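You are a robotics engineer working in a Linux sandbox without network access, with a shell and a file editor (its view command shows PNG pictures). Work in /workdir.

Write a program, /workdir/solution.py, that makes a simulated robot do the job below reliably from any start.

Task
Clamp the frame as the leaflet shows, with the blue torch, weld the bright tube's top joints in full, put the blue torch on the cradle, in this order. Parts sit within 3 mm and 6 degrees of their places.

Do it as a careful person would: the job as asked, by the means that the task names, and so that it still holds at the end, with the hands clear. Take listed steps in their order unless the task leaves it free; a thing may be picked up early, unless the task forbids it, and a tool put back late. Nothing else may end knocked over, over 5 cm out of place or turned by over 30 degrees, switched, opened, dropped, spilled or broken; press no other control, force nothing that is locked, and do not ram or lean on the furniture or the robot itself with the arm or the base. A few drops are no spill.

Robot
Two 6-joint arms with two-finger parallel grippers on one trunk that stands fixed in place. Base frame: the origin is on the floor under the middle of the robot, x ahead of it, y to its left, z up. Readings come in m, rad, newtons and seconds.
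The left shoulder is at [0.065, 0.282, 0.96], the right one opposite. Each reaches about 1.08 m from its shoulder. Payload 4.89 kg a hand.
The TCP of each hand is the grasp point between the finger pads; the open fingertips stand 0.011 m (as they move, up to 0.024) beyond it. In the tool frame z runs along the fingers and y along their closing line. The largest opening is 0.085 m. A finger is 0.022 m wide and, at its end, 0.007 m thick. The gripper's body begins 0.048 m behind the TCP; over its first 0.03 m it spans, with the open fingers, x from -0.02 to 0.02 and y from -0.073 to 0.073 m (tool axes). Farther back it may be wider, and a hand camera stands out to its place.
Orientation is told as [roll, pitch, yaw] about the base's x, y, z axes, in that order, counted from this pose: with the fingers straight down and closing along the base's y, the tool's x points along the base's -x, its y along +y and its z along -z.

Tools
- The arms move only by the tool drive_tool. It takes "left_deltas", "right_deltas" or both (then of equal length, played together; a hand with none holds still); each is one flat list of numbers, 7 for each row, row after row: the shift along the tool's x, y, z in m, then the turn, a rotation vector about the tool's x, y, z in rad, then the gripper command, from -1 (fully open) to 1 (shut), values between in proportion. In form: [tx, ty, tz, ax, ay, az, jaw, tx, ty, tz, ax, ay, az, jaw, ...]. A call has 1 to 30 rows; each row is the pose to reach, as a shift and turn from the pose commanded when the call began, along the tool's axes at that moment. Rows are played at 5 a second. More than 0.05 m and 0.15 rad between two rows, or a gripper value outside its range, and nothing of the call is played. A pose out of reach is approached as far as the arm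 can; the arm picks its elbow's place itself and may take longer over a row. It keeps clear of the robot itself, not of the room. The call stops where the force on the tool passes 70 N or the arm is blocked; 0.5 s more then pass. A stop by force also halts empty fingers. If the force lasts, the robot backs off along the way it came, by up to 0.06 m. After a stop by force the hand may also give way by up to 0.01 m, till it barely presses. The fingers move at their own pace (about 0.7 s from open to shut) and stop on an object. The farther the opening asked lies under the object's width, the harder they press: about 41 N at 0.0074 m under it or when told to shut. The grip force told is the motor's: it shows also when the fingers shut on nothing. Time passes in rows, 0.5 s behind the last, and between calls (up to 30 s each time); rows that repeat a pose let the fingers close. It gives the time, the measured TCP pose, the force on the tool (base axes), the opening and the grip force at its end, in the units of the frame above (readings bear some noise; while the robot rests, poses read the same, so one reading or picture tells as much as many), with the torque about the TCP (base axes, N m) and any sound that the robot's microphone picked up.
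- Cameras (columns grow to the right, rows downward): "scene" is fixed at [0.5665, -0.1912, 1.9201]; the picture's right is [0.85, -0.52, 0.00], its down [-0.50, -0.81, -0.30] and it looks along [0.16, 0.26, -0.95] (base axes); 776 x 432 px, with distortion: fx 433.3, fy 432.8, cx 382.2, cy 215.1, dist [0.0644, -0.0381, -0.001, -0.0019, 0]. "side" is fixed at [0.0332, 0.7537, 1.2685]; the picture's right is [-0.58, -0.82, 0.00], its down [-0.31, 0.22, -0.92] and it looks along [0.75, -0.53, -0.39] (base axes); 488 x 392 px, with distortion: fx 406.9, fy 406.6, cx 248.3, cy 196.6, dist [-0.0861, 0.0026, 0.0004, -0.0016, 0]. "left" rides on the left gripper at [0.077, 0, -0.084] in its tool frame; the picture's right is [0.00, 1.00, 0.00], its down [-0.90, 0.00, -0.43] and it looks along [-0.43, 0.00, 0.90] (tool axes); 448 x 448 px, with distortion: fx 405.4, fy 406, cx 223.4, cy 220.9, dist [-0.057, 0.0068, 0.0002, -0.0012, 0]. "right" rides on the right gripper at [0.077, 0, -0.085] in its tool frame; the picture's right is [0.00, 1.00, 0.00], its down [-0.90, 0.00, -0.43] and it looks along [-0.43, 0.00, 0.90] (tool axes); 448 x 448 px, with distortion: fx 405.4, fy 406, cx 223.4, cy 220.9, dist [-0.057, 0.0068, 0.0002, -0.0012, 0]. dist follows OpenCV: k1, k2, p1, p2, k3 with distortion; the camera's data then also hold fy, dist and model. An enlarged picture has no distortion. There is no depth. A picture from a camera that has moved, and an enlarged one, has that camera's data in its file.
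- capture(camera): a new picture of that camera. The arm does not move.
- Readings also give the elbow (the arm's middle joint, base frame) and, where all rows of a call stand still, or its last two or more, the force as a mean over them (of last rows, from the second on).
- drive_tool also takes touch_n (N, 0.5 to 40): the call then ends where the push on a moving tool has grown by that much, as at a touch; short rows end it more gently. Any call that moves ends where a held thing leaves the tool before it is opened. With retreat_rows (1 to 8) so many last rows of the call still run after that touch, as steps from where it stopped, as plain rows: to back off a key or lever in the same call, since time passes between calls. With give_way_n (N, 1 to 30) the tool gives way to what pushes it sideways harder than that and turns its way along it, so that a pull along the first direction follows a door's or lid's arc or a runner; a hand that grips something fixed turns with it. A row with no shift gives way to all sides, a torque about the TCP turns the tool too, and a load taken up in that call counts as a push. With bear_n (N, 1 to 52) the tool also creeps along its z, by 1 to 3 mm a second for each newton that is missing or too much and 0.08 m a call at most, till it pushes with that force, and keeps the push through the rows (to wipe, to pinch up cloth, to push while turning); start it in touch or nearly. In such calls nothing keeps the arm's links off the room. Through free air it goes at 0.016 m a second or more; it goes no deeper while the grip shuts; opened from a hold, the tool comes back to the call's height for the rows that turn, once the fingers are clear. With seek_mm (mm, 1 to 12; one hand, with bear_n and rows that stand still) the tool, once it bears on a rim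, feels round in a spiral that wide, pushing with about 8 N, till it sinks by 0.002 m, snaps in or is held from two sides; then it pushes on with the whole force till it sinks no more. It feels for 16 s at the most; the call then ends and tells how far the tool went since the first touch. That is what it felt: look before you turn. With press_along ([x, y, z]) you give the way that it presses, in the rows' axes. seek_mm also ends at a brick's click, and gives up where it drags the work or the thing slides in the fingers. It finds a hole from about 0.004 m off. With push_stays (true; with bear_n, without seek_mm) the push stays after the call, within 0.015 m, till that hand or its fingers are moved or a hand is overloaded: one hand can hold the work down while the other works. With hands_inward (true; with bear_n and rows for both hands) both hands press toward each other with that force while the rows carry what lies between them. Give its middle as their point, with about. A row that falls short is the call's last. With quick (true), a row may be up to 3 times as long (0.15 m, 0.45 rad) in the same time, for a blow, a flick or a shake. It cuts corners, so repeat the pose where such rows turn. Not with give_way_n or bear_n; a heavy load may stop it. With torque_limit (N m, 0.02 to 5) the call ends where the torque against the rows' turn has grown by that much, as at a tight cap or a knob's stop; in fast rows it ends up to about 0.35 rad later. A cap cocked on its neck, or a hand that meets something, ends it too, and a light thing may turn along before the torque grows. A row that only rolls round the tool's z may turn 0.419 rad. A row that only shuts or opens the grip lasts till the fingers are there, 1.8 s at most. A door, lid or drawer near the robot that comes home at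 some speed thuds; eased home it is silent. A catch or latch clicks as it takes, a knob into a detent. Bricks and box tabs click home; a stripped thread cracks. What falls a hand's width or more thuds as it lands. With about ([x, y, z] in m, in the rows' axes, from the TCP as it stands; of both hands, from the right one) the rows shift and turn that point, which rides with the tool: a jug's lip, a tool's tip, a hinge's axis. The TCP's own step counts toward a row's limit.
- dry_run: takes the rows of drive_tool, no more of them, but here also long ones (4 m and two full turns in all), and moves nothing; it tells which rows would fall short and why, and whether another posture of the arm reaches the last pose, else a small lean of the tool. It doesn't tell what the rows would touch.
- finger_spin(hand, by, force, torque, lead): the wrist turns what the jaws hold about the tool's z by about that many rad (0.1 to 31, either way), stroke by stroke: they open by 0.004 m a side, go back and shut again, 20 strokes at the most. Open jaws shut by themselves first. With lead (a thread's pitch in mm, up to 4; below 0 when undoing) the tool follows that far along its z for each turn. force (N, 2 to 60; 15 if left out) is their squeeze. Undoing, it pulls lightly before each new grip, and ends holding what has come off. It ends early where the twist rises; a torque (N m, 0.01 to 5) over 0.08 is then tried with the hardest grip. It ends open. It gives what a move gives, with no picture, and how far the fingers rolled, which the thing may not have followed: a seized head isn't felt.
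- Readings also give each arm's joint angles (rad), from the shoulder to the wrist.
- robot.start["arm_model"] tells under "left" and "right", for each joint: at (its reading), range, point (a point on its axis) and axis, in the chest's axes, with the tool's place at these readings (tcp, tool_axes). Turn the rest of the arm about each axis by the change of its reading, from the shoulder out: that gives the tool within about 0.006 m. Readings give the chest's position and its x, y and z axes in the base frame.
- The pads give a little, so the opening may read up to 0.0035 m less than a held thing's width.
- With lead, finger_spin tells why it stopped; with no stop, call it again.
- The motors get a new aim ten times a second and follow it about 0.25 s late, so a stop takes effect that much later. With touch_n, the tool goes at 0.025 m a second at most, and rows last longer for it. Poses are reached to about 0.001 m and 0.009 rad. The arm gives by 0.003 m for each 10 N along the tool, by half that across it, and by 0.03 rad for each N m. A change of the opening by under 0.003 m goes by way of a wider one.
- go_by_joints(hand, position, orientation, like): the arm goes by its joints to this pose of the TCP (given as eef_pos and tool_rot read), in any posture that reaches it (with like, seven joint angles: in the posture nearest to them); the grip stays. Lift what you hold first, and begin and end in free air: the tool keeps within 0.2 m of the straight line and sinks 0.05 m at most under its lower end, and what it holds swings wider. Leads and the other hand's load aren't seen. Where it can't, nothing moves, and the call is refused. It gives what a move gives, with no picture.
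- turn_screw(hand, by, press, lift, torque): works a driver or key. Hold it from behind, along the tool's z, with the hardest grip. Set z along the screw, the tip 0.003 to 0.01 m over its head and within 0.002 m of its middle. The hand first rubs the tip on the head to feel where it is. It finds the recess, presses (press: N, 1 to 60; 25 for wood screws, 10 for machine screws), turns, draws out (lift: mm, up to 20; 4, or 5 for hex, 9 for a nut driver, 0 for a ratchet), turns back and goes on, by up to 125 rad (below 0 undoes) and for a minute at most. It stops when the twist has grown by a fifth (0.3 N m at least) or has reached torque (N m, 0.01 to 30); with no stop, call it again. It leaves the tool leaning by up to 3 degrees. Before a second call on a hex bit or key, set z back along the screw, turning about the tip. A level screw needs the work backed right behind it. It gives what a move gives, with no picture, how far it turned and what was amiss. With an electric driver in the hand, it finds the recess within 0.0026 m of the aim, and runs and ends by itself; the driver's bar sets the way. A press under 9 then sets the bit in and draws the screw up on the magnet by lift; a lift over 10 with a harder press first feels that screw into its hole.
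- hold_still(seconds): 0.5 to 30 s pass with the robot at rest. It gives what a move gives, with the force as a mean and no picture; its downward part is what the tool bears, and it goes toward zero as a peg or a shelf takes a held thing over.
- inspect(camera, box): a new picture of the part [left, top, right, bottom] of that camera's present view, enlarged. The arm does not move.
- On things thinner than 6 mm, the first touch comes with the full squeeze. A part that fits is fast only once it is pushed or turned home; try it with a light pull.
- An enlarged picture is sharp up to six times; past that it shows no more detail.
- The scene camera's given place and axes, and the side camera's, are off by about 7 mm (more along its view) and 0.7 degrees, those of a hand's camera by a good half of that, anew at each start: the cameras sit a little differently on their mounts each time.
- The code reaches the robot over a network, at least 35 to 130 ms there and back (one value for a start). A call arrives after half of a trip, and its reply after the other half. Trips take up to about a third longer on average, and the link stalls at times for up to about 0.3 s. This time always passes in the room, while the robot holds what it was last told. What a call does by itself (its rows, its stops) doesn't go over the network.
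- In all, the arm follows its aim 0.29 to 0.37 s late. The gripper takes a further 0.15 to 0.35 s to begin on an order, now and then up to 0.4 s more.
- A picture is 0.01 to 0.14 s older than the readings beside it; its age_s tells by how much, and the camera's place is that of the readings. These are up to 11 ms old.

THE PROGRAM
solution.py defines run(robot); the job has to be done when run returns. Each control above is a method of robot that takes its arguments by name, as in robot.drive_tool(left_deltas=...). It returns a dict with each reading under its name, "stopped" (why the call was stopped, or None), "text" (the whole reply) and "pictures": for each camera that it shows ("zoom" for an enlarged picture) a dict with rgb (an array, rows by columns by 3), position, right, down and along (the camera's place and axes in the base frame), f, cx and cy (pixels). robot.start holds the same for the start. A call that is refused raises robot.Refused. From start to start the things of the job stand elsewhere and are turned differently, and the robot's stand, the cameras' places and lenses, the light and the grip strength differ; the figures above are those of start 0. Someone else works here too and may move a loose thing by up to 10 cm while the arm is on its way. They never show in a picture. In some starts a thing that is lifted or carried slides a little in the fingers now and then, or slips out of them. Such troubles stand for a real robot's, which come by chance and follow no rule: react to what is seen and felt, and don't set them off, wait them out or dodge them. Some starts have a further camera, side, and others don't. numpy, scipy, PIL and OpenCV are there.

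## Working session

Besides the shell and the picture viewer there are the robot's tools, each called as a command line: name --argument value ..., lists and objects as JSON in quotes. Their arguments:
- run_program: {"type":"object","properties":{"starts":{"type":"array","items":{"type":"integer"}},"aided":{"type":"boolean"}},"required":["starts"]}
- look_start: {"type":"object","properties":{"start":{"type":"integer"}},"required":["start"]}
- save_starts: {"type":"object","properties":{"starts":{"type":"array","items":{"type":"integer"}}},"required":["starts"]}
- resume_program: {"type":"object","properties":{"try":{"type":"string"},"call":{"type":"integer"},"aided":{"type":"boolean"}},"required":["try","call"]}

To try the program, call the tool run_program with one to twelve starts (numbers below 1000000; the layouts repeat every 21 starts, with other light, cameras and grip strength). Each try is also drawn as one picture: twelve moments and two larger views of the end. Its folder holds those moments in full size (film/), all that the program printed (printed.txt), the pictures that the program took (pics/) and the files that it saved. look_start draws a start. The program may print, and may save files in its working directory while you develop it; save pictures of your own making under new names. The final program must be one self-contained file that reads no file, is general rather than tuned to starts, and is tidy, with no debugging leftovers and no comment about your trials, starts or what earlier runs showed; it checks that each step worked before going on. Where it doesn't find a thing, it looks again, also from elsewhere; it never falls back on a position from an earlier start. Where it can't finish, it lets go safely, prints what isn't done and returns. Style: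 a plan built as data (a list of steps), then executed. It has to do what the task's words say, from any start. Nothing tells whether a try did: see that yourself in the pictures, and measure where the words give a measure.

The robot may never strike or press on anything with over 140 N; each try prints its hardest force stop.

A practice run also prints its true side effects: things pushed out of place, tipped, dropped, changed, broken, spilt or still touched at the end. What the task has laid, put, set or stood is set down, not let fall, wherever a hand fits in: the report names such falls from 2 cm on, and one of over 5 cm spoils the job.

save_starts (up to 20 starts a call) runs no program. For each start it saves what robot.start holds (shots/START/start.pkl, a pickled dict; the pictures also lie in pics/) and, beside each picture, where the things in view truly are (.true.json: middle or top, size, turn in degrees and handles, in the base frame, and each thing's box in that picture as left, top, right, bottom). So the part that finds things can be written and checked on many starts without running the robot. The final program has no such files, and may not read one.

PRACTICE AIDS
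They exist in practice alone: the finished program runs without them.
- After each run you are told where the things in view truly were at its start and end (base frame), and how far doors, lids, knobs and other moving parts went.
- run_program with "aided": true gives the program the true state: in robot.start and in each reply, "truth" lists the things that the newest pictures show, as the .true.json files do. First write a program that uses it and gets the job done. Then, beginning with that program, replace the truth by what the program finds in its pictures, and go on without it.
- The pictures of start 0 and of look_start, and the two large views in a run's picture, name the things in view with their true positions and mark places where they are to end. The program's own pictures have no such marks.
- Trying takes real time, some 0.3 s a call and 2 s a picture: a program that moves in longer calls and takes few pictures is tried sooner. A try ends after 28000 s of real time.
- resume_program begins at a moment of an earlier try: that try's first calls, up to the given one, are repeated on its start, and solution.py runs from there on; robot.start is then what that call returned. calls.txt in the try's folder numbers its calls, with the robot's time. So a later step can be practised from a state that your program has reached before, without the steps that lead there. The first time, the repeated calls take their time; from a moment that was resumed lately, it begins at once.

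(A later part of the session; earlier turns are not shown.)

```bash
cd /workdir && cat src/p3_plan.py
```

```text
# ---------------------------------------------------------------------------------------- planning

REACH, ROLL_LIMIT, MAX_LEAN = 810.0, 172.0, 62.0
WITHIN_REACH = shift(850, 0, 770)       # about where work on the table stands; the search for it begins there


class Posture:
    """Where an arm's joints stand for tool poses, with the elbow up."""

    def __init__(self, hand, shoulder, tools):
        self.side, self.shoulder, self.fingers = SIDE[hand], shoulder, tools[..., :3, 2]
        self.wrist = tools[..., :3, 3] - 242 * self.fingers
        out = self.wrist - shoulder
        offset = np.arcsin(134 / np.maximum(norm(out[..., :2], axis=-1), 135))
        heading = np.arctan2(out[..., 1], out[..., 0]) + self.side * offset
        self.across = np.stack([-np.sin(heading), np.cos(heading), 0 * heading], axis=-1)
        self.neutral = unit(cross(self.across, self.fingers))
        self.knuckle = self.wrist + 100 * self.neutral
        self.forearm_end = self.knuckle + self.side * 134 * self.across
        self.stretch = norm(self.forearm_end - shoulder, axis=-1)
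        self.roll = np.degrees(np.arctan2(-(self.neutral * tools[..., :3, 1]).sum(-1),
                                          (self.neutral * tools[..., :3, 0]).sum(-1)))

    def possible(self, spare=0.0):
        folded = self.side * (self.fingers * self.across).sum(-1)
        return ((self.stretch < REACH - spare) & (self.stretch > 280) & (np.abs(self.roll) < ROLL_LIMIT - spare / 2)
                & (folded > -0.93) & (folded < 0.79 - spare / 500))

    def boxes(self):
        length = np.minimum(self.stretch, 816)[..., None]
        way = unit(self.forearm_end - self.shoulder)
        along = (425 ** 2 - 392 ** 2 + length ** 2) / (2 * length)
        elbow = self.shoulder + along * way + np.sqrt(425 ** 2 - along ** 2) * cross(way, self.across)
        inner = -self.side * 138 * self.across
        return np.stack([rod(self.shoulder + inner, elbow + inner, 60, 60), rod(elbow, self.forearm_end, 50, 50),
                         rod(self.forearm_end, self.knuckle, 45, 45), rod(self.knuckle, self.wrist, 45, 45)], axis=-3)


@dataclass(eq=False)
class Part:
    kind: Kind
    pose: np.ndarray
    doubt: float = 0.0

    @property
    def centre(self):
        return apply(self.pose, self.kind.shape.middle)

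    def boxes(self):
        return self.pose @ grown(self.kind.boxes, self.doubt)

    def corners(self):
        return apply(self.pose @ grown(self.kind.outer, -2), CORNERS)


@dataclass
class Transfer:
    """One hand's way of taking a part from where it lies to a target."""
    cost: float
    hand: str
    grasp: np.ndarray
    width: float
    opening: float
    lying: np.ndarray
    source: np.ndarray
    target: np.ndarray
    final: bool = True


class Cell:
    """What is known of the work place, and the planning of moves in it."""

    def __init__(self, shoulders):
        self.shoulders = shoulders
        self.bench = WITHIN_REACH       # till the plate is found
        self.leaflet = np.zeros((0, 4, 4))
        self.levers = {1: LEVER_OPEN, -1: LEVER_OPEN}
        self.loose, self.fitted = [], []
        self.cradle = None

    def posture(self, hand, tools):
        return Posture(hand, self.shoulders[hand], np.asarray(tools))

    def clamps(self):
        return self.bench @ np.concatenate([clamp_boxes(side, lean) for side, lean in self.levers.items()])

    def cradle_boxes(self):
        return CRADLE[:0] if self.cradle is None else self.cradle @ CRADLE

    def obstacles(self, but=None):
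        boxes = [self.bench @ np.array([TABLE, PLATE, RACK, *FITTINGS, *BACKDROP, *TORCH_LEAD]), self.clamps(),
                 self.leaflet, self.cradle_boxes()]
        return np.concatenate(boxes + [part.boxes() for part in self.loose + self.fitted if part is not but])

    def room(self, hand, tools, boxes, obstacles, spare=0.0):
        """Clearance of boxes that ride on the tool, and of the arm; minus infinity where out of reach."""
        tools = np.asarray(tools)
        room = np.full(len(tools), -np.inf)
        reached = self.posture(hand, tools).possible(spare)
        if reached.any():
            room[reached] = np.minimum(clearance(tools[reached, None] @ boxes, obstacles),
                                       clearance(self.posture(hand, tools[reached]).boxes(), obstacles))
        return room

    # Free moves. A state is a position, the fingers' direction and the wrist's roll.

    def state(self, hand, tool):
        return np.r_[tool[:3, 3], tool[:3, 2], self.posture(hand, tool).roll]

    def tools_at(self, hand, states):
        places, fingers, roll = states[..., :3], unit(states[..., 3:6]), np.radians(states[..., 6:])
        neutral = self.posture(hand, frame(places, fingers, (1, 0.01, 0.02))).neutral
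        return frame(places, fingers, np.cos(roll) * neutral + np.sin(roll) * cross(fingers, neutral))

    def pulled_in(self, hand, states):
        """The states, moved toward the shoulder till they are within reach."""
        states = states.copy()
        for _ in range(2):
            beyond = np.maximum(self.posture(hand, self.tools_at(hand, states)).stretch - REACH + 5, 0)
            states[..., :2] += 1.1 * beyond[..., None] * unit(self.shoulders[hand][:2] - states[..., :2])
        return states

    def leg(self, hand, start, end, step):
        """Tool poses after one state, up to another, at most a step and a matching turn apart."""
        probes = self.tools_at(hand, np.linspace(start, end, 13))
        turning = 12 * np.degrees(norm(np.diff(probes[:, :3, :3], axis=0), axis=(1, 2)).max() / np.sqrt(2))
        count = int(np.ceil(max(norm(end[:3] - start[:3]), 6 * turning, 1) / step))
        return self.tools_at(hand, np.linspace(start, end, count + 1)[1:])

    def route(self, hand, start, goal, boxes, obstacles, load=None):
        """States along a free way between two tool poses, or None. A load is kept low and over the table."""
        first, last = self.state(hand, start), self.state(hand, goal)
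        ends = self.room(hand, [start, goal], boxes, obstacles, -5)
        if ends[1] < 0:
            return None
        swerves = [(0, 0)] + [(r * np.cos(a), r * np.sin(a)) for r in (70, 150) for a in np.arange(8) * np.pi / 4]
        ways = [np.linspace(first, last, 5)]
        for rise, swerve, bend in itertools.product((0, 30, 60, 100, 150, 220), swerves, (0.5, 0.0, 1.0)):
            way = np.array([first, first, first + bend * (last - first), last, last])
            way[2, :2] = (first + last)[:2] / 2 + swerve
            way[1:4, 2] = max(first[2], last[2]) + rise
            ways.append(way)
        ways = np.array(ways)
        ways[1:, 1:4] = self.pulled_in(hand, ways[1:, 1:4])
        effort = norm(np.diff(ways[..., :3], axis=1), axis=2).sum(1) + (load is not None) * 2 * ways[..., 2].max(1)
        ways = ways[np.argsort(effort.round(), kind="stable")]

        def free(tools, margin):
            flat = tools.reshape(-1, 4, 4)
            good = self.room(hand, flat, boxes, obstacles, -5) >= np.min(
                [np.minimum(max(room, 1) - 1.5 + np.maximum(norm(flat[:, :3, 3] - end[:3], axis=1) - 40, 0) / 4, margin)
                 for room, end in zip(ends, (first, last))], axis=0)
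            if load is not None:
                depth = (inv(self.bench) @ np.array([start, *flat]) @ load)[:, 0, 3]
                good &= depth[1:] > min(TABLE_FRONT + 30, depth[0] - 2)
            return good.reshape(tools.shape[:-2])

        for margin, some in itertools.product((12, 4), np.split(ways, [4, 24, 64, 128, 216])):
            for leg, share in itertools.product((3, 0, 1, 2), ((1.0, 0.5), (0.25, 0.75))):
                probes = some[:, leg, None] + np.array(share)[:, None] * np.diff(some, axis=1)[:, leg, None]
                some = some[free(self.tools_at(hand, probes), margin).all(1)] if len(some) else some
            for way in some:
                bends = norm(np.diff(way, 2, axis=0), axis=1) > 1e-6
                way = way[np.r_[True, bends & (norm(np.diff(way[:-1], axis=0), axis=1) > 1e-6), True]]
                if all(free(self.leg(hand, a, b, 14), margin).all() for a, b in zip(way, way[1:])):
                    return way
        return None

    def way_out(self, hand, tool, boxes, obstacles, or_stay=False):
        """Tool poses that lead in straight lines to a place with room around and above it, or None."""
        back = -tool[:3, 2]
        ways = [[0 * UP]] * or_stay + [[length * way] for length in (45, 80, 130) for way in (UP, back, unit(back + UP))]
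        for length, angle in itertools.product((45, 90, 140), np.radians(np.arange(0, 360, 30))):
            aside = length * np.array([np.cos(angle), np.sin(angle), 0])
            ways += [[aside, aside + 45 * UP], [aside]]
        needed = min(4, self.room(hand, [tool], boxes, obstacles, -5)[0] - 0.3)
        ends = np.array([shift(*way[-1]) @ tool for way in ways])
        rooms = self.room(hand, ends, boxes, obstacles)
        for wanted in (12, 6):
            for way, end in itertools.compress(zip(ways, ends), rooms > wanted):
                stops = [tool] + [shift(*offset) @ tool for offset in way if offset.any()]
                poses = [pose for a, b in zip(stops, stops[1:]) for pose in straight(a, b, 6)]
                state = self.state(hand, end)
                column = self.leg(hand, state, self.pulled_in(hand, state + (0, 0, 150, 0, 0, 0, 0)), 14)
                if (self.room(hand, [end, *poses], boxes, obstacles, -5).min() >= needed
                        and self.room(hand, column, boxes, obstacles, -5).min() > wanted - 1):
                    return stops[1:]
        return None

    # Grasps.

    def ease(self, hand, tools):
        """The cost of tool poses by lean and stretch; infinite where they, or a place above, are out of reach."""
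        lean = np.degrees(np.arccos(np.clip(-tools[..., 2, 2], -1, 1)))
        above = self.posture(hand, shift(z=HOVER) @ tools)
        reached = above.possible(4) & self.posture(hand, tools).possible(4) & (lean <= MAX_LEAN)
        return np.where(reached, (lean / 40) ** 2 + np.maximum(above.stretch - REACH + 45, 0) / 50, np.inf)

    def grasp_costs(self, hand, part, pose, plays, among=True):
        """For each of the kind's grasps with the part at a pose: its cost, and the opening that has room."""
        kind, obstacles = part.kind, self.obstacles(but=part)
        tools = pose @ kind.grasps
        ease = np.where(among, self.ease(hand, tools), np.inf)
        costs, openings = np.full(len(tools), np.inf), np.zeros(len(tools))
        for width, (rank, play) in itertools.product(np.unique(kind.widths), enumerate(plays)):
            tried = np.nonzero((kind.widths == width) & (ease + 0.8 * rank < costs))[0]
            wide = width + min(play, width + 5)
            room = self.room(hand, tools[tried], hand_boxes(width, wide), obstacles)
            total = np.where(room > 1.2, ease[tried] + 0.3 * np.maximum(4 - room, 0) + 0.8 * rank, np.inf)
            openings[tried] = np.where(total < costs[tried], wide, openings[tried])
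            costs[tried] = np.minimum(total, costs[tried])
        return costs, openings

    def stances(self, part, pose, skewed):
        """The part's pose as the pads will leave it, with a cost: as it lies, or rocked about its length."""
        if not skewed:
            return [(pose, 0.0)]
        pivot = part.kind.pivot
        return [(shift(z=2) @ pose @ pivot @ turn("x", angle) @ inv(pivot), 2 + abs(angle) / 15)
                for angle in (-30, -22, -12, 12, 22, 30)]

    def transfers(self, part, pose, targets, skewed):
        """All ways to take a part from a pose to one of the targets, the best first."""
        kind, found = part.kind, []
        for hand, target in itertools.product(HANDS, targets):
            place = self.grasp_costs(hand, part, target, [RELEASE_PLAY])[0]
            for source, extra in self.stances(part, pose, skewed):
                pick, openings = self.grasp_costs(hand, part, source, PICK_PLAYS[:1 if skewed else 3], np.isfinite(place))
                rolls = self.posture(hand, np.array([source, target])[:, None] @ kind.grasps).roll
                costs = kind.costs + extra + pick + place + np.abs(rolls[1] - rolls[0]) / 400
                found += [Transfer(costs[k], hand, kind.grasps[k], kind.widths[k], openings[k], pose, source, target)
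                          for k in np.nonzero(np.isfinite(costs))[0]]
        return sorted(found, key=lambda transfer: transfer.cost)

    def pick_ways(self, part, transfer):
        """The way in to a grasp and the way out with the part, or None."""
        obstacles, tool = self.obstacles(but=part), transfer.source @ transfer.grasp
        held = np.concatenate([hand_boxes(transfer.width), inv(transfer.grasp) @ part.kind.boxes])
        around = np.concatenate([obstacles, transfer.lying @ part.kind.boxes])
        lifted = shift(z=part.kind.entry) @ tool
        if (self.room(transfer.hand, [lifted], held, obstacles)[0] < 0.5
                or self.room(transfer.hand, [tool], hand_boxes(transfer.opening), around)[0] < 1):
            return None
        way_in = self.way_out(transfer.hand, tool, hand_boxes(transfer.opening), around)
        way_out = way_in and self.way_out(transfer.hand, lifted, held, obstacles)
        return way_out and (way_in[::-1], [lifted] + way_out)

    def place_way(self, hand, tool, held, obstacles, least):
        """The way in to the hover over a place where a held part is to be put, or None."""
        above = shift(z=HOVER) @ tool
        fingers = self.room(hand, straight(above, tool, 6), held[:HAND_BOXES], obstacles, -3).min()
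        if fingers < least or self.room(hand, [above], held, obstacles, -3)[0] < least:
            return None
        way = self.way_out(hand, above, held, obstacles, or_stay=True)
        return None if way is None else way[::-1] + [above]

    def feasible(self, part, transfer):
        hand, obstacles, tool = transfer.hand, self.obstacles(but=part), transfer.target @ transfer.grasp
        held = np.concatenate([hand_boxes(transfer.width), inv(transfer.grasp) @ part.kind.boxes])
        way_in = self.place_way(hand, tool, held, obstacles, 1.2)
        ways = way_in and self.pick_ways(part, transfer)
        return bool(ways) and self.route(hand, ways[1][-1], way_in[0], held, obstacles, inv(transfer.grasp)) is not None

    def best_transfer(self, part, pose, targets, skewed=False):
        """The cheapest transfer that has free ways; close kin of one that hasn't are passed over."""
        failed = []
        for transfer in self.transfers(part, pose, targets, skewed):
            tools = np.array([transfer.source, transfer.target]) @ transfer.grasp
            if any(hand == transfer.hand and np.abs(tools - other)[:, :3, :3].max() < 0.1
                   and np.abs(tools - other).max() < 7 for hand, other in failed):
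                continue
            if self.feasible(part, transfer):
                return transfer
            failed.append((transfer.hand, tools))
            if len(failed) == 10:
                break
        return None

    def resting_places(self, part, rest):
        """Free poses on the table or amid the plate in which a part can be put down, and the room around them."""
        spots = [(-14, 0, 0)] + [(x, y, TABLE_Z) for x in range(-150, 101, 50) for y in range(-480, 521, 40)]
        poses = np.array([shift(*spot) @ turn("z", yaw) @ rest for spot in spots for yaw in range(0, 360, 30)])
        boxes = poses[:, None] @ part.kind.outer[None]
        front = (boxes[:, :, 0, 3] - np.abs(boxes[:, :, 0, :3]).sum(-1)).min(1)
        others = self.obstacles(but=part)[2:]
        overhead = np.concatenate([shift(z=height) @ boxes for height in (70, 110)], axis=1)
        room = np.minimum(clearance(self.bench @ boxes, others, 45), clearance(self.bench @ overhead, others, 80) - 35)
        room = np.where(poses[:, 2, 3] > 0, room, np.minimum(room, clearance(boxes, PLATE[None], 45)))
        keep = (room > 12) & (front > TABLE_FRONT + 30)
        return self.bench @ poses[keep], room[keep]

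    def least_costs(self, part, places, ends, plays):
        """For each place a low estimate of the cost of a transfer between it and one of the ends."""
        kind, least = part.kind, np.full(len(places), np.inf)
        for hand, (end, extra) in itertools.product(HANDS, ends):
            costs = kind.costs + extra + self.grasp_costs(hand, part, end, plays)[0]
            grasps = np.argsort(costs)[:min(100, np.isfinite(costs).sum())]
            if len(grasps):
                eases = self.ease(hand, places[:, None] @ kind.grasps[grasps])
                least = np.minimum(least, (costs[grasps] + eases).min(1))
        return least

    def effort(self, part, goal):
        """A rough cost of taking a part to a goal, by which parts of a kind are ranked; one that lies on it comes first."""
        distance = norm(part.pose[:3, 3] - goal[:3, 3])
        goals = np.array([goal @ symmetry for symmetry in part.kind.symmetries])
        direct = self.least_costs(part, goals, [(part.pose @ s, 0) for s in part.kind.symmetries if (part.pose @ s)[2, 2] > 0.7], PICK_PLAYS)
        return 0 if distance < part.kind.shape.radius + 20 else min(direct.min(), 8) + distance / 200

    def next_transfer(self, part, pose, goal):
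        """The best move of a part: to its goal, or else to a place from which it gets there more easily."""
        pose = max((pose @ s for s in part.kind.symmetries), key=lambda option: option[2, 2])
        goals = [goal @ s for s in part.kind.symmetries if s[2, 2] > 0.9]
        best = self.best_transfer(part, pose, goals)
        limit = best.cost - REGRASP_COST if best else np.inf
        for (rank, rest), skewed in itertools.product(enumerate(part.kind.rests), (False, True)):
            if limit < 0.5 + 3 * skewed or (rank and best):
                continue
            places, room = self.resting_places(part, rest)
            costs = self.least_costs(part, places, self.stances(part, pose, skewed), PICK_PLAYS[:1 if skewed else 3])
            if rank == 0:
                costs += self.least_costs(part, places, [(end, 0) for end in goals], [RELEASE_PLAY])
            detour = norm(places[:, :3, 3] - pose[:3, 3], axis=1) + norm(places[:, :3, 3] - goal[:3, 3], axis=1)
            order = np.argsort(costs + detour / 300 - room / 45)
            for place in places[order[costs[order] < limit][:16:2]]:
                step = self.best_transfer(part, pose, [place], skewed)
                onward = step and rank == 0 and self.best_transfer(part, place, goals)
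                if (onward and step.cost + onward.cost < limit) or (step and rank):
                    best, step.final = step, False
                    limit = step.cost + (onward.cost if onward else 0)
                    break
        return best

    def shove(self, part, goal):
        """For a part that no grasp fits: a hand and its tool poses for pushing it to where one does."""
        pose = max((part.pose @ s for s in part.kind.symmetries), key=lambda option: option[2, 2])
        obstacles, boxes = self.obstacles(but=part), pose @ part.kind.outer[None]
        for distance, axis, sign in itertools.product((30, 60, 90, 120), (0, 1, 2), (1, -1)):
            edge = sign * boxes[0, :3, axis]
            if abs(unit(edge)[2]) > 0.7:
                continue
            way = unit(edge * (1, 1, 0))
            track = np.array([shift(*way * along) @ shift(z=1.5) for along in np.linspace(6, distance, 8)])
            middle = apply(inv(self.bench), part.centre + distance * way)
            if clearance(track[:, None] @ boxes, obstacles[1:]).min() < 1 or middle[0] < TABLE_FRONT + 45:
                continue
            behind = boxes[0, :3, 3] - edge - 24 * way
            for hand, lean, flip in itertools.product(HANDS, (0, 12, -12, 25, -25, 40), (1, -1)):
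                fingers = np.sin(np.radians(lean)) * way - np.cos(np.radians(lean)) * UP
                start = frame(behind, fingers, flip * way) @ shift(z=-fingertip(0))
                end = shift(*(distance + 13) * way) @ start
                if self.room(hand, [start] + straight(start, end, 6), hand_boxes(0), obstacles).min() < 1.5:
                    continue
                way_in = self.way_out(hand, start, hand_boxes(0), np.concatenate([obstacles, boxes]))
                if not way_in:
                    continue
                if self.next_transfer(part, shift(*distance * way) @ pose, goal):
                    return hand, way_in[::-1] + [start], end
                break
        return None

    def lever_way(self, side):
        """A hand, its grasp of a lever and its way in, such that the lever's whole swing is free; or None."""
        lean, boxes, options = self.levers[side], hand_boxes(LEVER_OPENING), []
        for hand in HANDS:
            costs = 3 * np.abs(LEVER_GRASPS[:, 0, 1]) + 2 * (SIDE[hand] != side)
            for passing in np.linspace(LEVER_SHUT - 2, lean, 7):
                self.levers[side] = passing
                tools = self.bench @ lever_pose(side, passing) @ LEVER_GRASPS
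                room = self.room(hand, tools, boxes, self.obstacles(), 10)
                costs += np.where(room > 3, 1 + tools[:, 2, 2] + np.abs(self.posture(hand, tools).roll) / 900 - room / 50, np.inf)
            options += [(cost, hand, grasp, tool) for cost, grasp, tool in zip(costs, LEVER_GRASPS, tools) if cost < np.inf]
        for _, hand, grasp, tool in sorted(options, key=lambda option: option[0]):
            way = self.way_out(hand, tool, boxes, self.obstacles())
            if way:
                return hand, grasp, way[::-1] + [tool]
        return None

    def torch_over(self, side, stance, x, height):
        """The torch's pose with its nozzle at a height over a joint, x along it from its middle."""
        return self.bench @ joint_frame(side) @ shift(x) @ stance @ shift(z=height) @ inv(NOZZLE)

    def presses(self, hand, torches, obstacles):
        """Tool poses, in the torch's frame, with the shut fingertips on the trigger; and their costs."""
        tools = inv(torches[0]) @ OUTLOOKS
        tools = tools[tools[:, 2, 2] < -0.6]
        tips = np.array([(x, y, fingertip(0)) for x in (-11, 11) for y in (-7, 7)]) @ tools[:, :3, :3].transpose(0, 2, 1)
        lowest = tips[..., 2].min(1, keepdims=True)
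        weights = np.exp((lowest - tips[..., 2]) / 3)[..., None]
        tools[:, :3, 3] = TRIGGER - np.c_[(weights * tips[..., :2]).sum(1) / weights.sum(1), lowest]
        boxes = hand_boxes(0)
        room = np.min([self.room(hand, torch @ shift(z=height) @ tools, boxes, obstacles, 10)
                       for torch in torches for height in (-6, 25)], axis=0)
        free = (room > 8) & (clearance(shift(z=-5.5) @ tools[:, None] @ boxes, TORCH.boxes[[0, 2, 3]]) > 1)
        costs = 3 * (1 + tools[:, 2, 2]) - room / 8 + (self.posture(hand, torches[0] @ tools).roll / 200) ** 2
        return tools, np.where(free, costs, np.inf)

    def weld_way(self, hand, load, side, but=None):
        """For a hand with the torch in it: a cost, how the nozzle stands over a joint and how the other hand clicks."""
        boxes, obstacles = np.concatenate([hand_boxes(TORCH.widths[0]), load @ TORCH.boxes]), self.obstacles(but)
        best = (np.inf, None, None)
        for extra, stance in STANCES:
            torches = np.array([self.torch_over(side, stance, x, height) for x in (-18, 18) for height in (STANDOFF, AIMING_HEIGHT)])
            tools = torches @ inv(load)
            if extra - 2 < best[0] and self.room(hand, tools, boxes, obstacles, 10).min() > 5:
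                holder = np.concatenate([tools[0] @ boxes[:HAND_BOXES], self.posture(hand, tools[0]).boxes()])
                presses, costs = self.presses(OTHER[hand], torches[:1], np.concatenate([obstacles, holder]))
                costs += np.where(self.posture(OTHER[hand], torches[:, None] @ presses).possible(10).all(0), extra, np.inf)
                best = min(best, (costs.min(), stance, presses[costs.argmin()]), key=lambda option: option[0])
        return best

    def torch_transfer(self, torch):
        """The best way to take the torch so that both joints can be welded, or None."""
        joints = np.array([[self.torch_over(side, stance, 20, STANDOFF) for _, stance in STANCES] for side in (-1, 1)])
        extras, options = np.array([extra for extra, _ in STANCES])[:, None], []
        for hand, (source, extra) in itertools.product(HANDS, self.stances(torch, torch.pose, False) + self.stances(torch, torch.pose, True)):
            costs, openings = self.grasp_costs(hand, torch, source, PICK_PLAYS[:1])
            costs += extra + TORCH.costs
            welding = (self.ease(hand, joints[:, :, None] @ TORCH.grasps) + extras).min(1).sum(0)
            options += [(costs[k] + welding[k], Transfer(costs[k], hand, TORCH.grasps[k], TORCH.widths[k], openings[k], torch.pose, source, source))
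                        for k in np.nonzero(np.isfinite(costs + welding))[0]]
        found = []
        for _, transfer in sorted(options, key=lambda option: option[0])[:60]:
            transfer.cost += sum(self.weld_way(transfer.hand, inv(transfer.grasp), side, torch)[0] for side in (-1, 1))
            if len(found) < 8 and np.isfinite(transfer.cost) and self.pick_ways(torch, transfer):
                found.append(transfer)
            if len(found) == 8:
                break
        return min(found, key=lambda transfer: transfer.cost, default=None)

    def viewpoints(self, hand, mount, points, distances, boxes, obstacles, blockers):
        """Tool poses from which the hand's camera has the points in its middle, and a cost for each."""
        target = points.mean(0)
        cameras = np.tile(OUTLOOKS @ mount, (len(distances), 1, 1))
        tools, ranges = np.tile(OUTLOOKS, (len(distances), 1, 1)), np.repeat(distances, len(OUTLOOKS))
        tools[:, :3, 3] = target - ranges[:, None] * cameras[:, :3, 2] - cameras[:, :3, 3]
        free = self.room(hand, tools, boxes, obstacles, 8) > 15
        tools, ranges = tools[free], ranges[free]
        covered = np.array([hidden(eye, points, blockers).mean() for eye in (tools @ mount)[:, :3, 3]])
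        return tools, 8 * covered + 2 * (1 + tools[:, 2, 2]) + (self.posture(hand, tools).roll / 200) ** 2 + ranges / 150


OUTLOOKS = np.array([turn("z", toward) @ turn("y", lean) @ turn("z", yaw - toward) @ turn("x", 180)
                     for lean, toward in [(0, 0), *itertools.product((15, 30, 45, 60), range(0, 360, 30))]
                     for yaw in range(0, 360, 30)])
STANCES = sorted(((abs(yaw - 90) / 30 + abs(tilt) / 8 + abs(roll) / 5, turn("z", yaw) @ turn("y", tilt) @ turn("x", roll))
                  for yaw in range(15, 121, 15) for tilt, roll in ((0, 0), (-8, 0), (8, 0), (-15, 0), (15, 0), (0, -10), (0, 10))),
                 key=lambda option: option[0])
STANDOFF, AIMING_HEIGHT = 12.5, 42.0      # of the nozzle over a joint
PICK_PLAYS, RELEASE_PLAY = (16.0, 9.0, 6.0), 6.0      # by how much the fingers stand wider than a part
HOVER, REGRASP_COST = 32.0, 2.5
```

```bash
cd /workdir && cat src/p5_robot.py src/p6_move.py src/p7_survey.py
```

```text
# ------------------------------------------------------------------------------------------- robot

ROWS = 30      # the most that a call takes


class Arms:
    """The robot's arms, in mm and degrees.

    Rows count from the pose last commanded. A free tool hangs a little off that pose, and this sag is made up for;
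    so a hand's aim, where the tool is meant to be, is the commanded pose with the sag.
    """

    def __init__(self, robot):
        self.robot, self.readings = robot, robot.start
        self.aims = {hand: self.tool(hand) for hand in HANDS}
        self.sags = {hand: np.eye(4) for hand in HANDS}
        self.asked = {hand: FULL_OPENING for hand in HANDS}
        self.clicks = 0

    def tool(self, hand):
        pose = shift(*1000 * np.array(self.readings[hand + "_eef_pos"]))
        pose[:3, :3] = Rotation.from_euler("xyz", self.readings[hand + "_tool_rot"]).as_matrix() * (-1, 1, -1)
        return pose

    def shoulder(self, hand):
        return 1000 * np.add(self.readings["chest position"], self.robot.start["arm_model"][hand]["point"][0])

    def force(self, hand):
        return np.array(self.readings[hand + "_ft_force"])

    def opening(self, hand):
        return 1000 * self.readings[hand + "_opening"]

    def drive(self, tracks, **options):
        """Play a pose for each row and hand. Tells whether a touch ended it; any other stop is a setback."""
        while any(tracks.values()):
            count = min(self._rows_for_a_call(hand, track) for hand, track in tracks.items())
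            rows = {hand + "_deltas": [float(value) for pose in track[:count] for value in self._row(hand, pose)]
                    for hand, track in tracks.items()}
            self.readings = self.robot.drive_tool(**rows, **options)
            self.clicks += (self.readings.get("heard") or "").count("click")
            stop = self.readings["stopped"] or ("out of reach" in self.readings["text"] and "out of reach")
            for hand, track in tracks.items():
                self._follow(hand, None if stop else track[count - 1])
            if stop and "as much as was asked" in stop:
                return True
            if stop:
                raise Setback(stop)
            tracks = {hand: track[count:] for hand, track in tracks.items()}
        return False

    def _rows_for_a_call(self, hand, track):
        """Rows give their turn from the call's start, so a call stays under half a turn."""
        return len(list(itertools.takewhile(lambda pose: apart(self.aims[hand], pose)[1] < 165, track[:ROWS])))

    def _row(self, hand, pose):
        six = untwist(self.sags[hand] @ inv(self.aims[hand]) @ pose @ inv(self.sags[hand]))
        return *six[:3] / 1000, *np.radians(six[3:]), 1 - 2 * self.asked[hand] / FULL_OPENING

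    def _follow(self, hand, aim):
        """Note a hand's new aim; after a stop there is none, and the commanded pose is the measured one."""
        if aim is None:
            self.aims[hand], self.sags[hand] = self.tool(hand), np.eye(4)
            return
        free = norm(self.force(hand)[:2]) < 2.5 and self.force(hand)[2] < 2
        trace(*(("   off aim", hand, untwist(inv(aim) @ self.tool(hand)), untwist(self.sags[hand]), self.force(hand), self.readings["t"]) if apart(aim, self.tool(hand))[0] > OFF_AIM else ()))
        more = twist(0.7 * free * untwist(inv(aim) @ self.tool(hand)))
        self.aims[hand], self.sags[hand] = aim @ more, self.sags[hand] @ more

    def glide(self, hand, stops, step=15.0, **options):
        """Go through poses in straight lines, pausing at each."""
        legs = [straight(a, b, step, step / 3) for a, b in zip([self.aims[hand], *stops], stops)]
        return self.drive({hand: [pose for leg in legs for pose in leg + leg[-1:]]}, **options)

    def grip(self, hand, opening):
        self.asked[hand] = float(np.clip(opening, 0, FULL_OPENING))
        self.drive({hand: [self.aims[hand]] * 3})


class Cameras:
    """The hands' cameras and the one overhead, with their mounts as far as they are calibrated."""

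    def __init__(self, robot, arms):
        self.robot, self.arms = robot, arms
        self.lenses = {name: robot.start["pictures"][name] for name in (*HANDS, "scene")}
        given = {name: frame(1000 * np.array(lens["position"]), lens["along"], lens["right"])
                 for name, lens in self.lenses.items()}
        self.mounts = {name: inv(self.carrier(name)) @ pose for name, pose in given.items()}

    def carrier(self, name):
        return self.arms.tool(name) if name in HANDS else np.eye(4)

    def view(self, name, body, points=None, margin=0.0):
        """A new picture, enlarged so that it just holds the points with a margin round them."""
        lens, pose = self.lenses[name], self.carrier(name) @ self.mounts[name]
        size = np.array(np.shape(lens["rgb"])[1::-1])
        middle, half = size / 2, size / 2
        if points is not None:
            local = apply(inv(pose), points)
            depths = np.maximum(local[:, 2:], 20)
            pixels = lens["f"] * local[:, :2] / depths + (lens["cx"], lens["cy"])
            half = size * np.clip(((np.ptp(pixels, axis=0) / 2 + margin * lens["f"] / depths.mean()) / size).max(), 1 / 12, 0.5)
            middle = np.clip((pixels.min(0) + pixels.max(0)) / 2, half, size - half)
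        window = np.r_[middle - half, middle + half].round().astype(int).tolist()
        return View(self.robot.inspect(camera=name, box=window)["pictures"]["zoom"], pose, body)


# ------------------------------------------------------------------------------- moving and looking

class Mover:
    """Moves the hands through the cell, clear of all that is known to be in it, and points their cameras."""

    def __init__(self, robot):
        self.arms = Arms(robot)
        self.cameras = Cameras(robot, self.arms)
        self.cell = Cell({hand: self.arms.shoulder(hand) for hand in HANDS})
        self.loads = dict.fromkeys(HANDS)

    def riding(self, hand):
        """The boxes of a hand and of its load, in the tool frame."""
        boxes, load = hand_boxes(np.clip(self.arms.opening(hand), 0, FULL_OPENING)), self.loads[hand]
        return boxes if load is None else np.concatenate([boxes, load.boxes()])

    def limb(self, hand):
        tool = self.arms.tool(hand)
        return np.concatenate([tool @ self.riding(hand), self.cell.posture(hand, tool).boxes()])

    def obstacles(self, hand, but=None):
        return np.concatenate([self.cell.obstacles(but), grown(self.limb(OTHER[hand]), 4)])

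    def try_travel(self, hand, goal):
        """Go to a tool pose by a free way, if there is one."""
        cell, start, load = self.cell, self.arms.aims[hand], self.loads[hand]
        boxes, obstacles = self.riding(hand), self.obstacles(hand)
        way_out, way_in = ([end, *(cell.way_out(hand, end, boxes, obstacles, or_stay=True) or [])] for end in (start, goal))
        way = cell.route(hand, way_out[-1], way_in[-1], boxes, obstacles, load and load.pose)
        if way is None:
            return False
        self.arms.glide(hand, way_out[1:])
        track = []
        for a, b in zip(way, way[1:]):
            roomy = cell.room(hand, cell.leg(hand, a, b, 20), boxes, obstacles, -5).min() > 11
            leg = cell.leg(hand, a, b, 22 if not roomy else 32 if load else 44)
            track += [*leg, leg[-1], leg[-1]]
        self.arms.drive({hand: track[:-1]})
        self.arms.glide(hand, way_in[-2::-1] if way_in[1:] else [], 10)
        return True

    def travel(self, hand, goal):
        if not self.try_travel(hand, goal):
            raise Setback(f"no free way for the {hand} hand")

    def parking(self, hand):
        return frame(self.cell.shoulders[hand] + (340, SIDE[hand] * 130, 90), -UP, (-1, 0, 0))

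    def park(self, *hands):
        """Take hands out of the way of the work and of the camera overhead."""
        away = [hand for hand in hands if apart(self.arms.aims[hand], self.parking(hand))[0] > 10]
        for hand in [hand for hand in away if not self.try_travel(hand, self.parking(hand))]:
            self.travel(hand, self.parking(hand))

    def view(self, camera, points=None, margin=0.0):
        tools = {hand: self.arms.tool(hand) for hand in HANDS}
        body = [np.concatenate([tool @ hand_boxes(self.arms.opening(hand)), self.cell.posture(hand, tool).boxes()])
                for hand, tool in tools.items()]
        return self.cameras.view(camera, np.concatenate(body), points, margin)

    def vantage(self, hand, points, distances, earlier=(), but=None, roll=None):
        """Bring a hand's camera to where it sees the points from another side than the earlier views did."""
        mount, target, start = self.cameras.mounts[hand], points.mean(0), self.arms.aims[hand]
        blockers = np.concatenate([self.cell.obstacles(but), self.limb(OTHER[hand])])
        blockers = blockers[~inside(points, blockers).any(1)]
        tools, costs = self.cell.viewpoints(hand, mount, points, distances, self.riding(hand), self.obstacles(hand), blockers)
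        for view in earlier:
            cosines = unit((tools @ mount)[:, :3, 3] - target) @ unit(view.eye - target)
            costs += np.maximum(45 - np.degrees(np.arccos(cosines.clip(-1, 1))), 0) / 7
        rolls = self.cell.posture(hand, tools).roll
        costs += norm(tools[:, :3, 3] - start[:3, 3], axis=1) / 500
        costs += np.abs(rolls - self.cell.posture(hand, start).roll) / 200 if roll is None else np.abs(rolls - roll) / 20
        return any(self.try_travel(hand, tool) for tool in tools[np.argsort(costs)[:6]])


# --------------------------------------------------------------------------------- knowing the cell

STOCK = {NEST: 4, BEAM: 2, TUBE: 1, TORCH: 1}
WORKTOP = ((-245, 270), (-560, 640))      # the part of the table on which parts are looked for
ON_A_LEVEL = (4, 3, 0.1, 0.05, 0.05, 1.5)   # the slack of a bar that lies flat, in its own axes


class Surveyor(Mover):
    """Finds the fixture and the things around it."""

    def in_bench(self, points):
        return apply(self.cell.bench, points)

    def blockers(self, but=None):
        """What may hide a part from a camera."""
        return np.concatenate([self.cell.bench @ grown(PLATE[None], -1), self.cell.obstacles(but)[3:]])

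    def yellow(self, but=None):
        nests = [part.boxes() for part in self.cell.loose + self.cell.fitted if part.kind is NEST and part is not but]
        return np.concatenate([grown(self.cell.cradle_boxes(), 4), *nests])

    def looks(self):
        """Views of the worktop, each with its camera: from overhead first, then from the hands, held high."""
        self.park(*HANDS)
        yield "scene", self.view("scene")
        for hand in HANDS:
            for y in (140, 400):
                if self.try_travel(hand, self.cell.bench @ frame((-170, SIDE[hand] * y, 360), -UP, (-1, 0, 0))):
                    yield hand, self.view(hand)
            self.park(hand)

    def find_fixture(self):
        """Find the plate, and the leaflet and the cradle beside it; calibrate all cameras by the plate's holes."""
        cell = self.cell
        found = next(filter(None, (find_holes(view, WITHIN_REACH, 450) for _, view in self.looks())), None)
        if found is None:
            raise Setback("the fixture plate is not in sight")
        cell.bench = found[2]
        self.find_leaflet()
        self.find_cradle()
        sightings = self.sight_holes("scene", 60)
        for hand in HANDS:
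            earlier = []
            for roll in (-10, -100, 0, 90, -60, 50):
                if len(earlier) < 4 and self.vantage(hand, self.in_bench(HOLES), (300, 340), earlier, roll=roll):
                    new = self.sight_holes(hand, 25)
                    earlier += [view for _, view, _, _ in new]
                    sightings += new
            self.park(hand)
        if len(sightings) < 6:
            raise Setback("the cameras do not see the plate's holes")
        bench, corrections, error = calibrate(sightings, cell.bench)
        trace("calibration", len(sightings), error, untwist(bench), {k: untwist(v) for k, v in corrections.items()})
        if error > 0.5 or not set(HANDS) <= set(corrections):
            raise Setback("the cameras do not agree on the plate's holes")
        for camera, correction in corrections.items():
            self.cameras.mounts[camera] = self.cameras.mounts[camera] @ correction
        cell.leaflet, cell.bench = bench @ inv(cell.bench) @ cell.leaflet, bench
        self.find_cradle()

    def find_leaflet(self):
        for _, view in self.looks():
            foot, clear = leaflet_foot(Chart([view], self.cell.bench @ shift(z=TABLE_Z), (125, 440), (-200, 640), 2.0))
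            trace("leaflet", clear, untwist(inv(self.cell.bench) @ foot))
            if clear > 0.5:
                self.cell.leaflet = foot @ LEAFLET
                return
        raise Setback("the leaflet's stand is not in sight")

    def find_cradle(self):
        """The cradle stands under the torch, which lies on it at first."""
        cell = self.cell
        for camera, view in self.looks():
            pose = torch_from_above(Chart([view], cell.bench @ shift(z=CRADLE_HEIGHT), *WORKTOP, 2.0), cell.leaflet)
            if pose is not None:
                view = self.view(camera, Part(TORCH, pose).corners(), 30)
                found = search([view], TORCH.shape, pose, cell.leaflet, (4, 3, 0.1, 0.1, 0.1, 1.5), pose)
                trace("cradle", camera, found.support, untwist(inv(cell.bench) @ pose), untwist(inv(cell.bench) @ found.pose))
                if found.support > 0.4:
                    cell.cradle = found.pose
                    cell.loose = [Part(TORCH, found.pose, 1.0)]
                    return
        raise Setback("the torch is not in sight")

    def sight_holes(self, camera, margin):
        view = self.view(camera, self.in_bench(HOLES), margin)
        found = find_holes(view, self.cell.bench, 170)
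        return [] if found is None else [(camera, view, *found[:2])]

    def overhead_views(self):
        self.park(*HANDS)
        return [self.view("scene", self.in_bench([(x, y + dy, TABLE_Z) for x in WORKTOP[0] for dy in (-205, 205)]))
                for y in (-355, 40, 435)]

    def missing(self, kind):
        return STOCK[kind] - sum(part.kind is kind for part in self.cell.loose + self.cell.fitted)

    def survey(self):
        """Bring the list of loose parts up to date; what the camera overhead misses, the hands look for."""
        cell, views = self.cell, self.overhead_views()
        cell.loose = [part for part in cell.loose if not self.has_moved(part, clearest(views, part.centre))]
        self.spot(views)
        if any(map(self.missing, STOCK)):
            for camera, view in self.looks():
                if camera in HANDS:
                    self.spot([view])

    def has_moved(self, part, view):
        """Whether a view shows that a part is not where it was."""
        blockers = self.blockers(part)
        if view.shows(part.corners(), blockers).mean() < 0.3:
            return False
        found = fit([view], part.kind.shape, part.pose, blockers, (1, 1, 0.5, 1, 1, 1), reaches=(1.5, 1, 0.8))
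        trace("   unmoved", part.kind.name, round(found.support, 2), round(found.length), untwist(inv(part.pose) @ found.pose))
        return found.support < 0.5 or apart(found.pose, part.pose)[0] > 1.5 + part.doubt

    def spot(self, views):
        """Add the missing parts that the views show to the list."""
        chart = Chart(views, self.cell.bench @ shift(z=TABLE_Z + 25), *WORKTOP, 1.5)
        for kind, spot in ((TORCH, self.spot_torch), (NEST, self.spot_nest), (TUBE, self.spot_bar), (BEAM, self.spot_bar)):
            while self.missing(kind) and (part := spot(views, chart, kind)):
                self.cell.loose.append(part)

    def on_ground(self, views, point, height):
        """The clearest view of a charted point, and where its ray is at a height over the table or the plate."""
        view = clearest(views, point)
        over_plate = inside(point[None], self.cell.bench @ grown(PLATE[None], 2) @ np.diag([1, 1, 9, 1])).any()
        return view, view.on_level(view.project(point), self.cell.bench[2, 3] + height + (0 if over_plate else TABLE_Z))

    def spot_torch(self, views, chart, kind):
        pose = torch_from_above(chart, self.cell.leaflet)
        if pose is None:
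            return None
        view, middle = self.on_ground(views, apply(pose, HANDLE_MIDDLE), 16.5)
        cradled = apply(self.cell.cradle, HANDLE_MIDDLE)
        if norm(view.on_level(view.project(middle), cradled[2]) - cradled) < 12:
            return Part(kind, self.cell.cradle, 3.0)
        return Part(kind, shift(*middle - apply(pose, HANDLE_MIDDLE)) @ pose, 30.0)

    def spot_nest(self, views, chart, kind):
        point, share = yellowest(chart, np.concatenate([grown(self.yellow(), 3), self.cell.bench @ BACKDROP, self.cell.leaflet]))
        if share < 0.25:
            return None
        view, point = self.on_ground(views, point, 21)
        found, merit = find_nest([view], point, self.blockers(), self.yellow(), ON_ITS_PINS, (6, 6, 1, 2, 2, 15))
        trace("   nest", apply(inv(self.cell.bench), point), round(share, 2), round(found.support, 2), round(merit, 2))
        return Part(kind, found.pose, 3.0)

    def spot_bar(self, views, chart, kind):
        best = (0.15, None)
        for score, pose in bar_poses(chart, kind, grown(self.cell.obstacles()[2:], 2), 4):
            if score > best[0]:
                view, centre = self.on_ground(views, pose[:3, 3], 12.5)
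                pose[:3, 3] = centre
                found = search([view], kind.shape, pose, self.blockers(), ON_A_LEVEL, pose)
                trace("  ", kind.name, apply(inv(self.cell.bench), found.pose[:3, 3]), round(score, 2), round(found.support, 2), round(found.length))
                best = max(best, (score * found.support, Part(kind, found.pose, 2.0)), key=lambda option: option[0])
        return best[1]

    def close_views(self, part, hand):
        """Two views of a part from different sides."""
        views, points = [], part.corners()
        for hand in (hand, OTHER[hand]):
            for _ in range(2):
                if len(views) < 2 and self.vantage(hand, points, part.kind.ranges, views, part):
                    views.append(self.view(hand, points, 45))
        if not views:
            raise Setback(f"no camera gets to see the {part.kind.name}")
        return views

    def examine(self, part):
        """Measure a loose part, and those next to it, from close by."""
        hand = "left" if part.centre[1] > 0 else "right"
        self.park(OTHER[hand])
        views, blockers = self.close_views(part, hand), self.blockers(part)
        found = None
        for found in self.guesses(part, views, blockers):
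            trace("   examine", part.kind.name, round(found.support, 2), round(found.length), untwist(inv(part.pose) @ found.pose), apply(inv(self.cell.bench), found.pose[:3, 3]))
            if found.support > 0.55:
                break
        else:
            self.cell.loose.remove(part)
            raise Setback(f"the {part.kind.name} is not where it was seen")
        part.pose, part.doubt = found.pose, 0.5
        for other in self.cell.loose:
            if other.doubt > 1 and all(view.shows(other.corners()).mean() > 0.7 for view in views):
                found = fit(views, other.kind.shape, other.pose, self.blockers(other), (2, 2, 2, 3, 3, 3))
                if found.support > 0.6:
                    other.pose, other.doubt = found.pose, 1.0

    def guesses(self, part, views, blockers):
        """Fits of a part, with ever fewer assumptions on how it lies."""
        if part.kind is NEST:
            for attitudes in (ON_ITS_PINS, ANY_WAY_UP):
                yield find_nest(views, part.centre, blockers, self.yellow(part), attitudes, (6, 6, 9, 15, 15, 15))[0]
        elif part.kind is TORCH:
            yield search(views, TORCH.shape, part.pose, blockers, (2, 2, 1, 1, 0.5, 0.5), part.pose)
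        else:
            yield search(views, part.kind.shape, part.pose, blockers, ON_A_LEVEL, part.pose)
            yield find_propped_bar(views, part.kind, part.pose, blockers, self.cameras.mounts["scene"][:3, 3])


def clearest(views, point):
    """The view that has a point nearest to its middle."""
    return min(views, key=lambda view: np.abs(view.project(point) / view.size - 0.5).max() + hidden(view.eye, point[None], view.body)[0])
```

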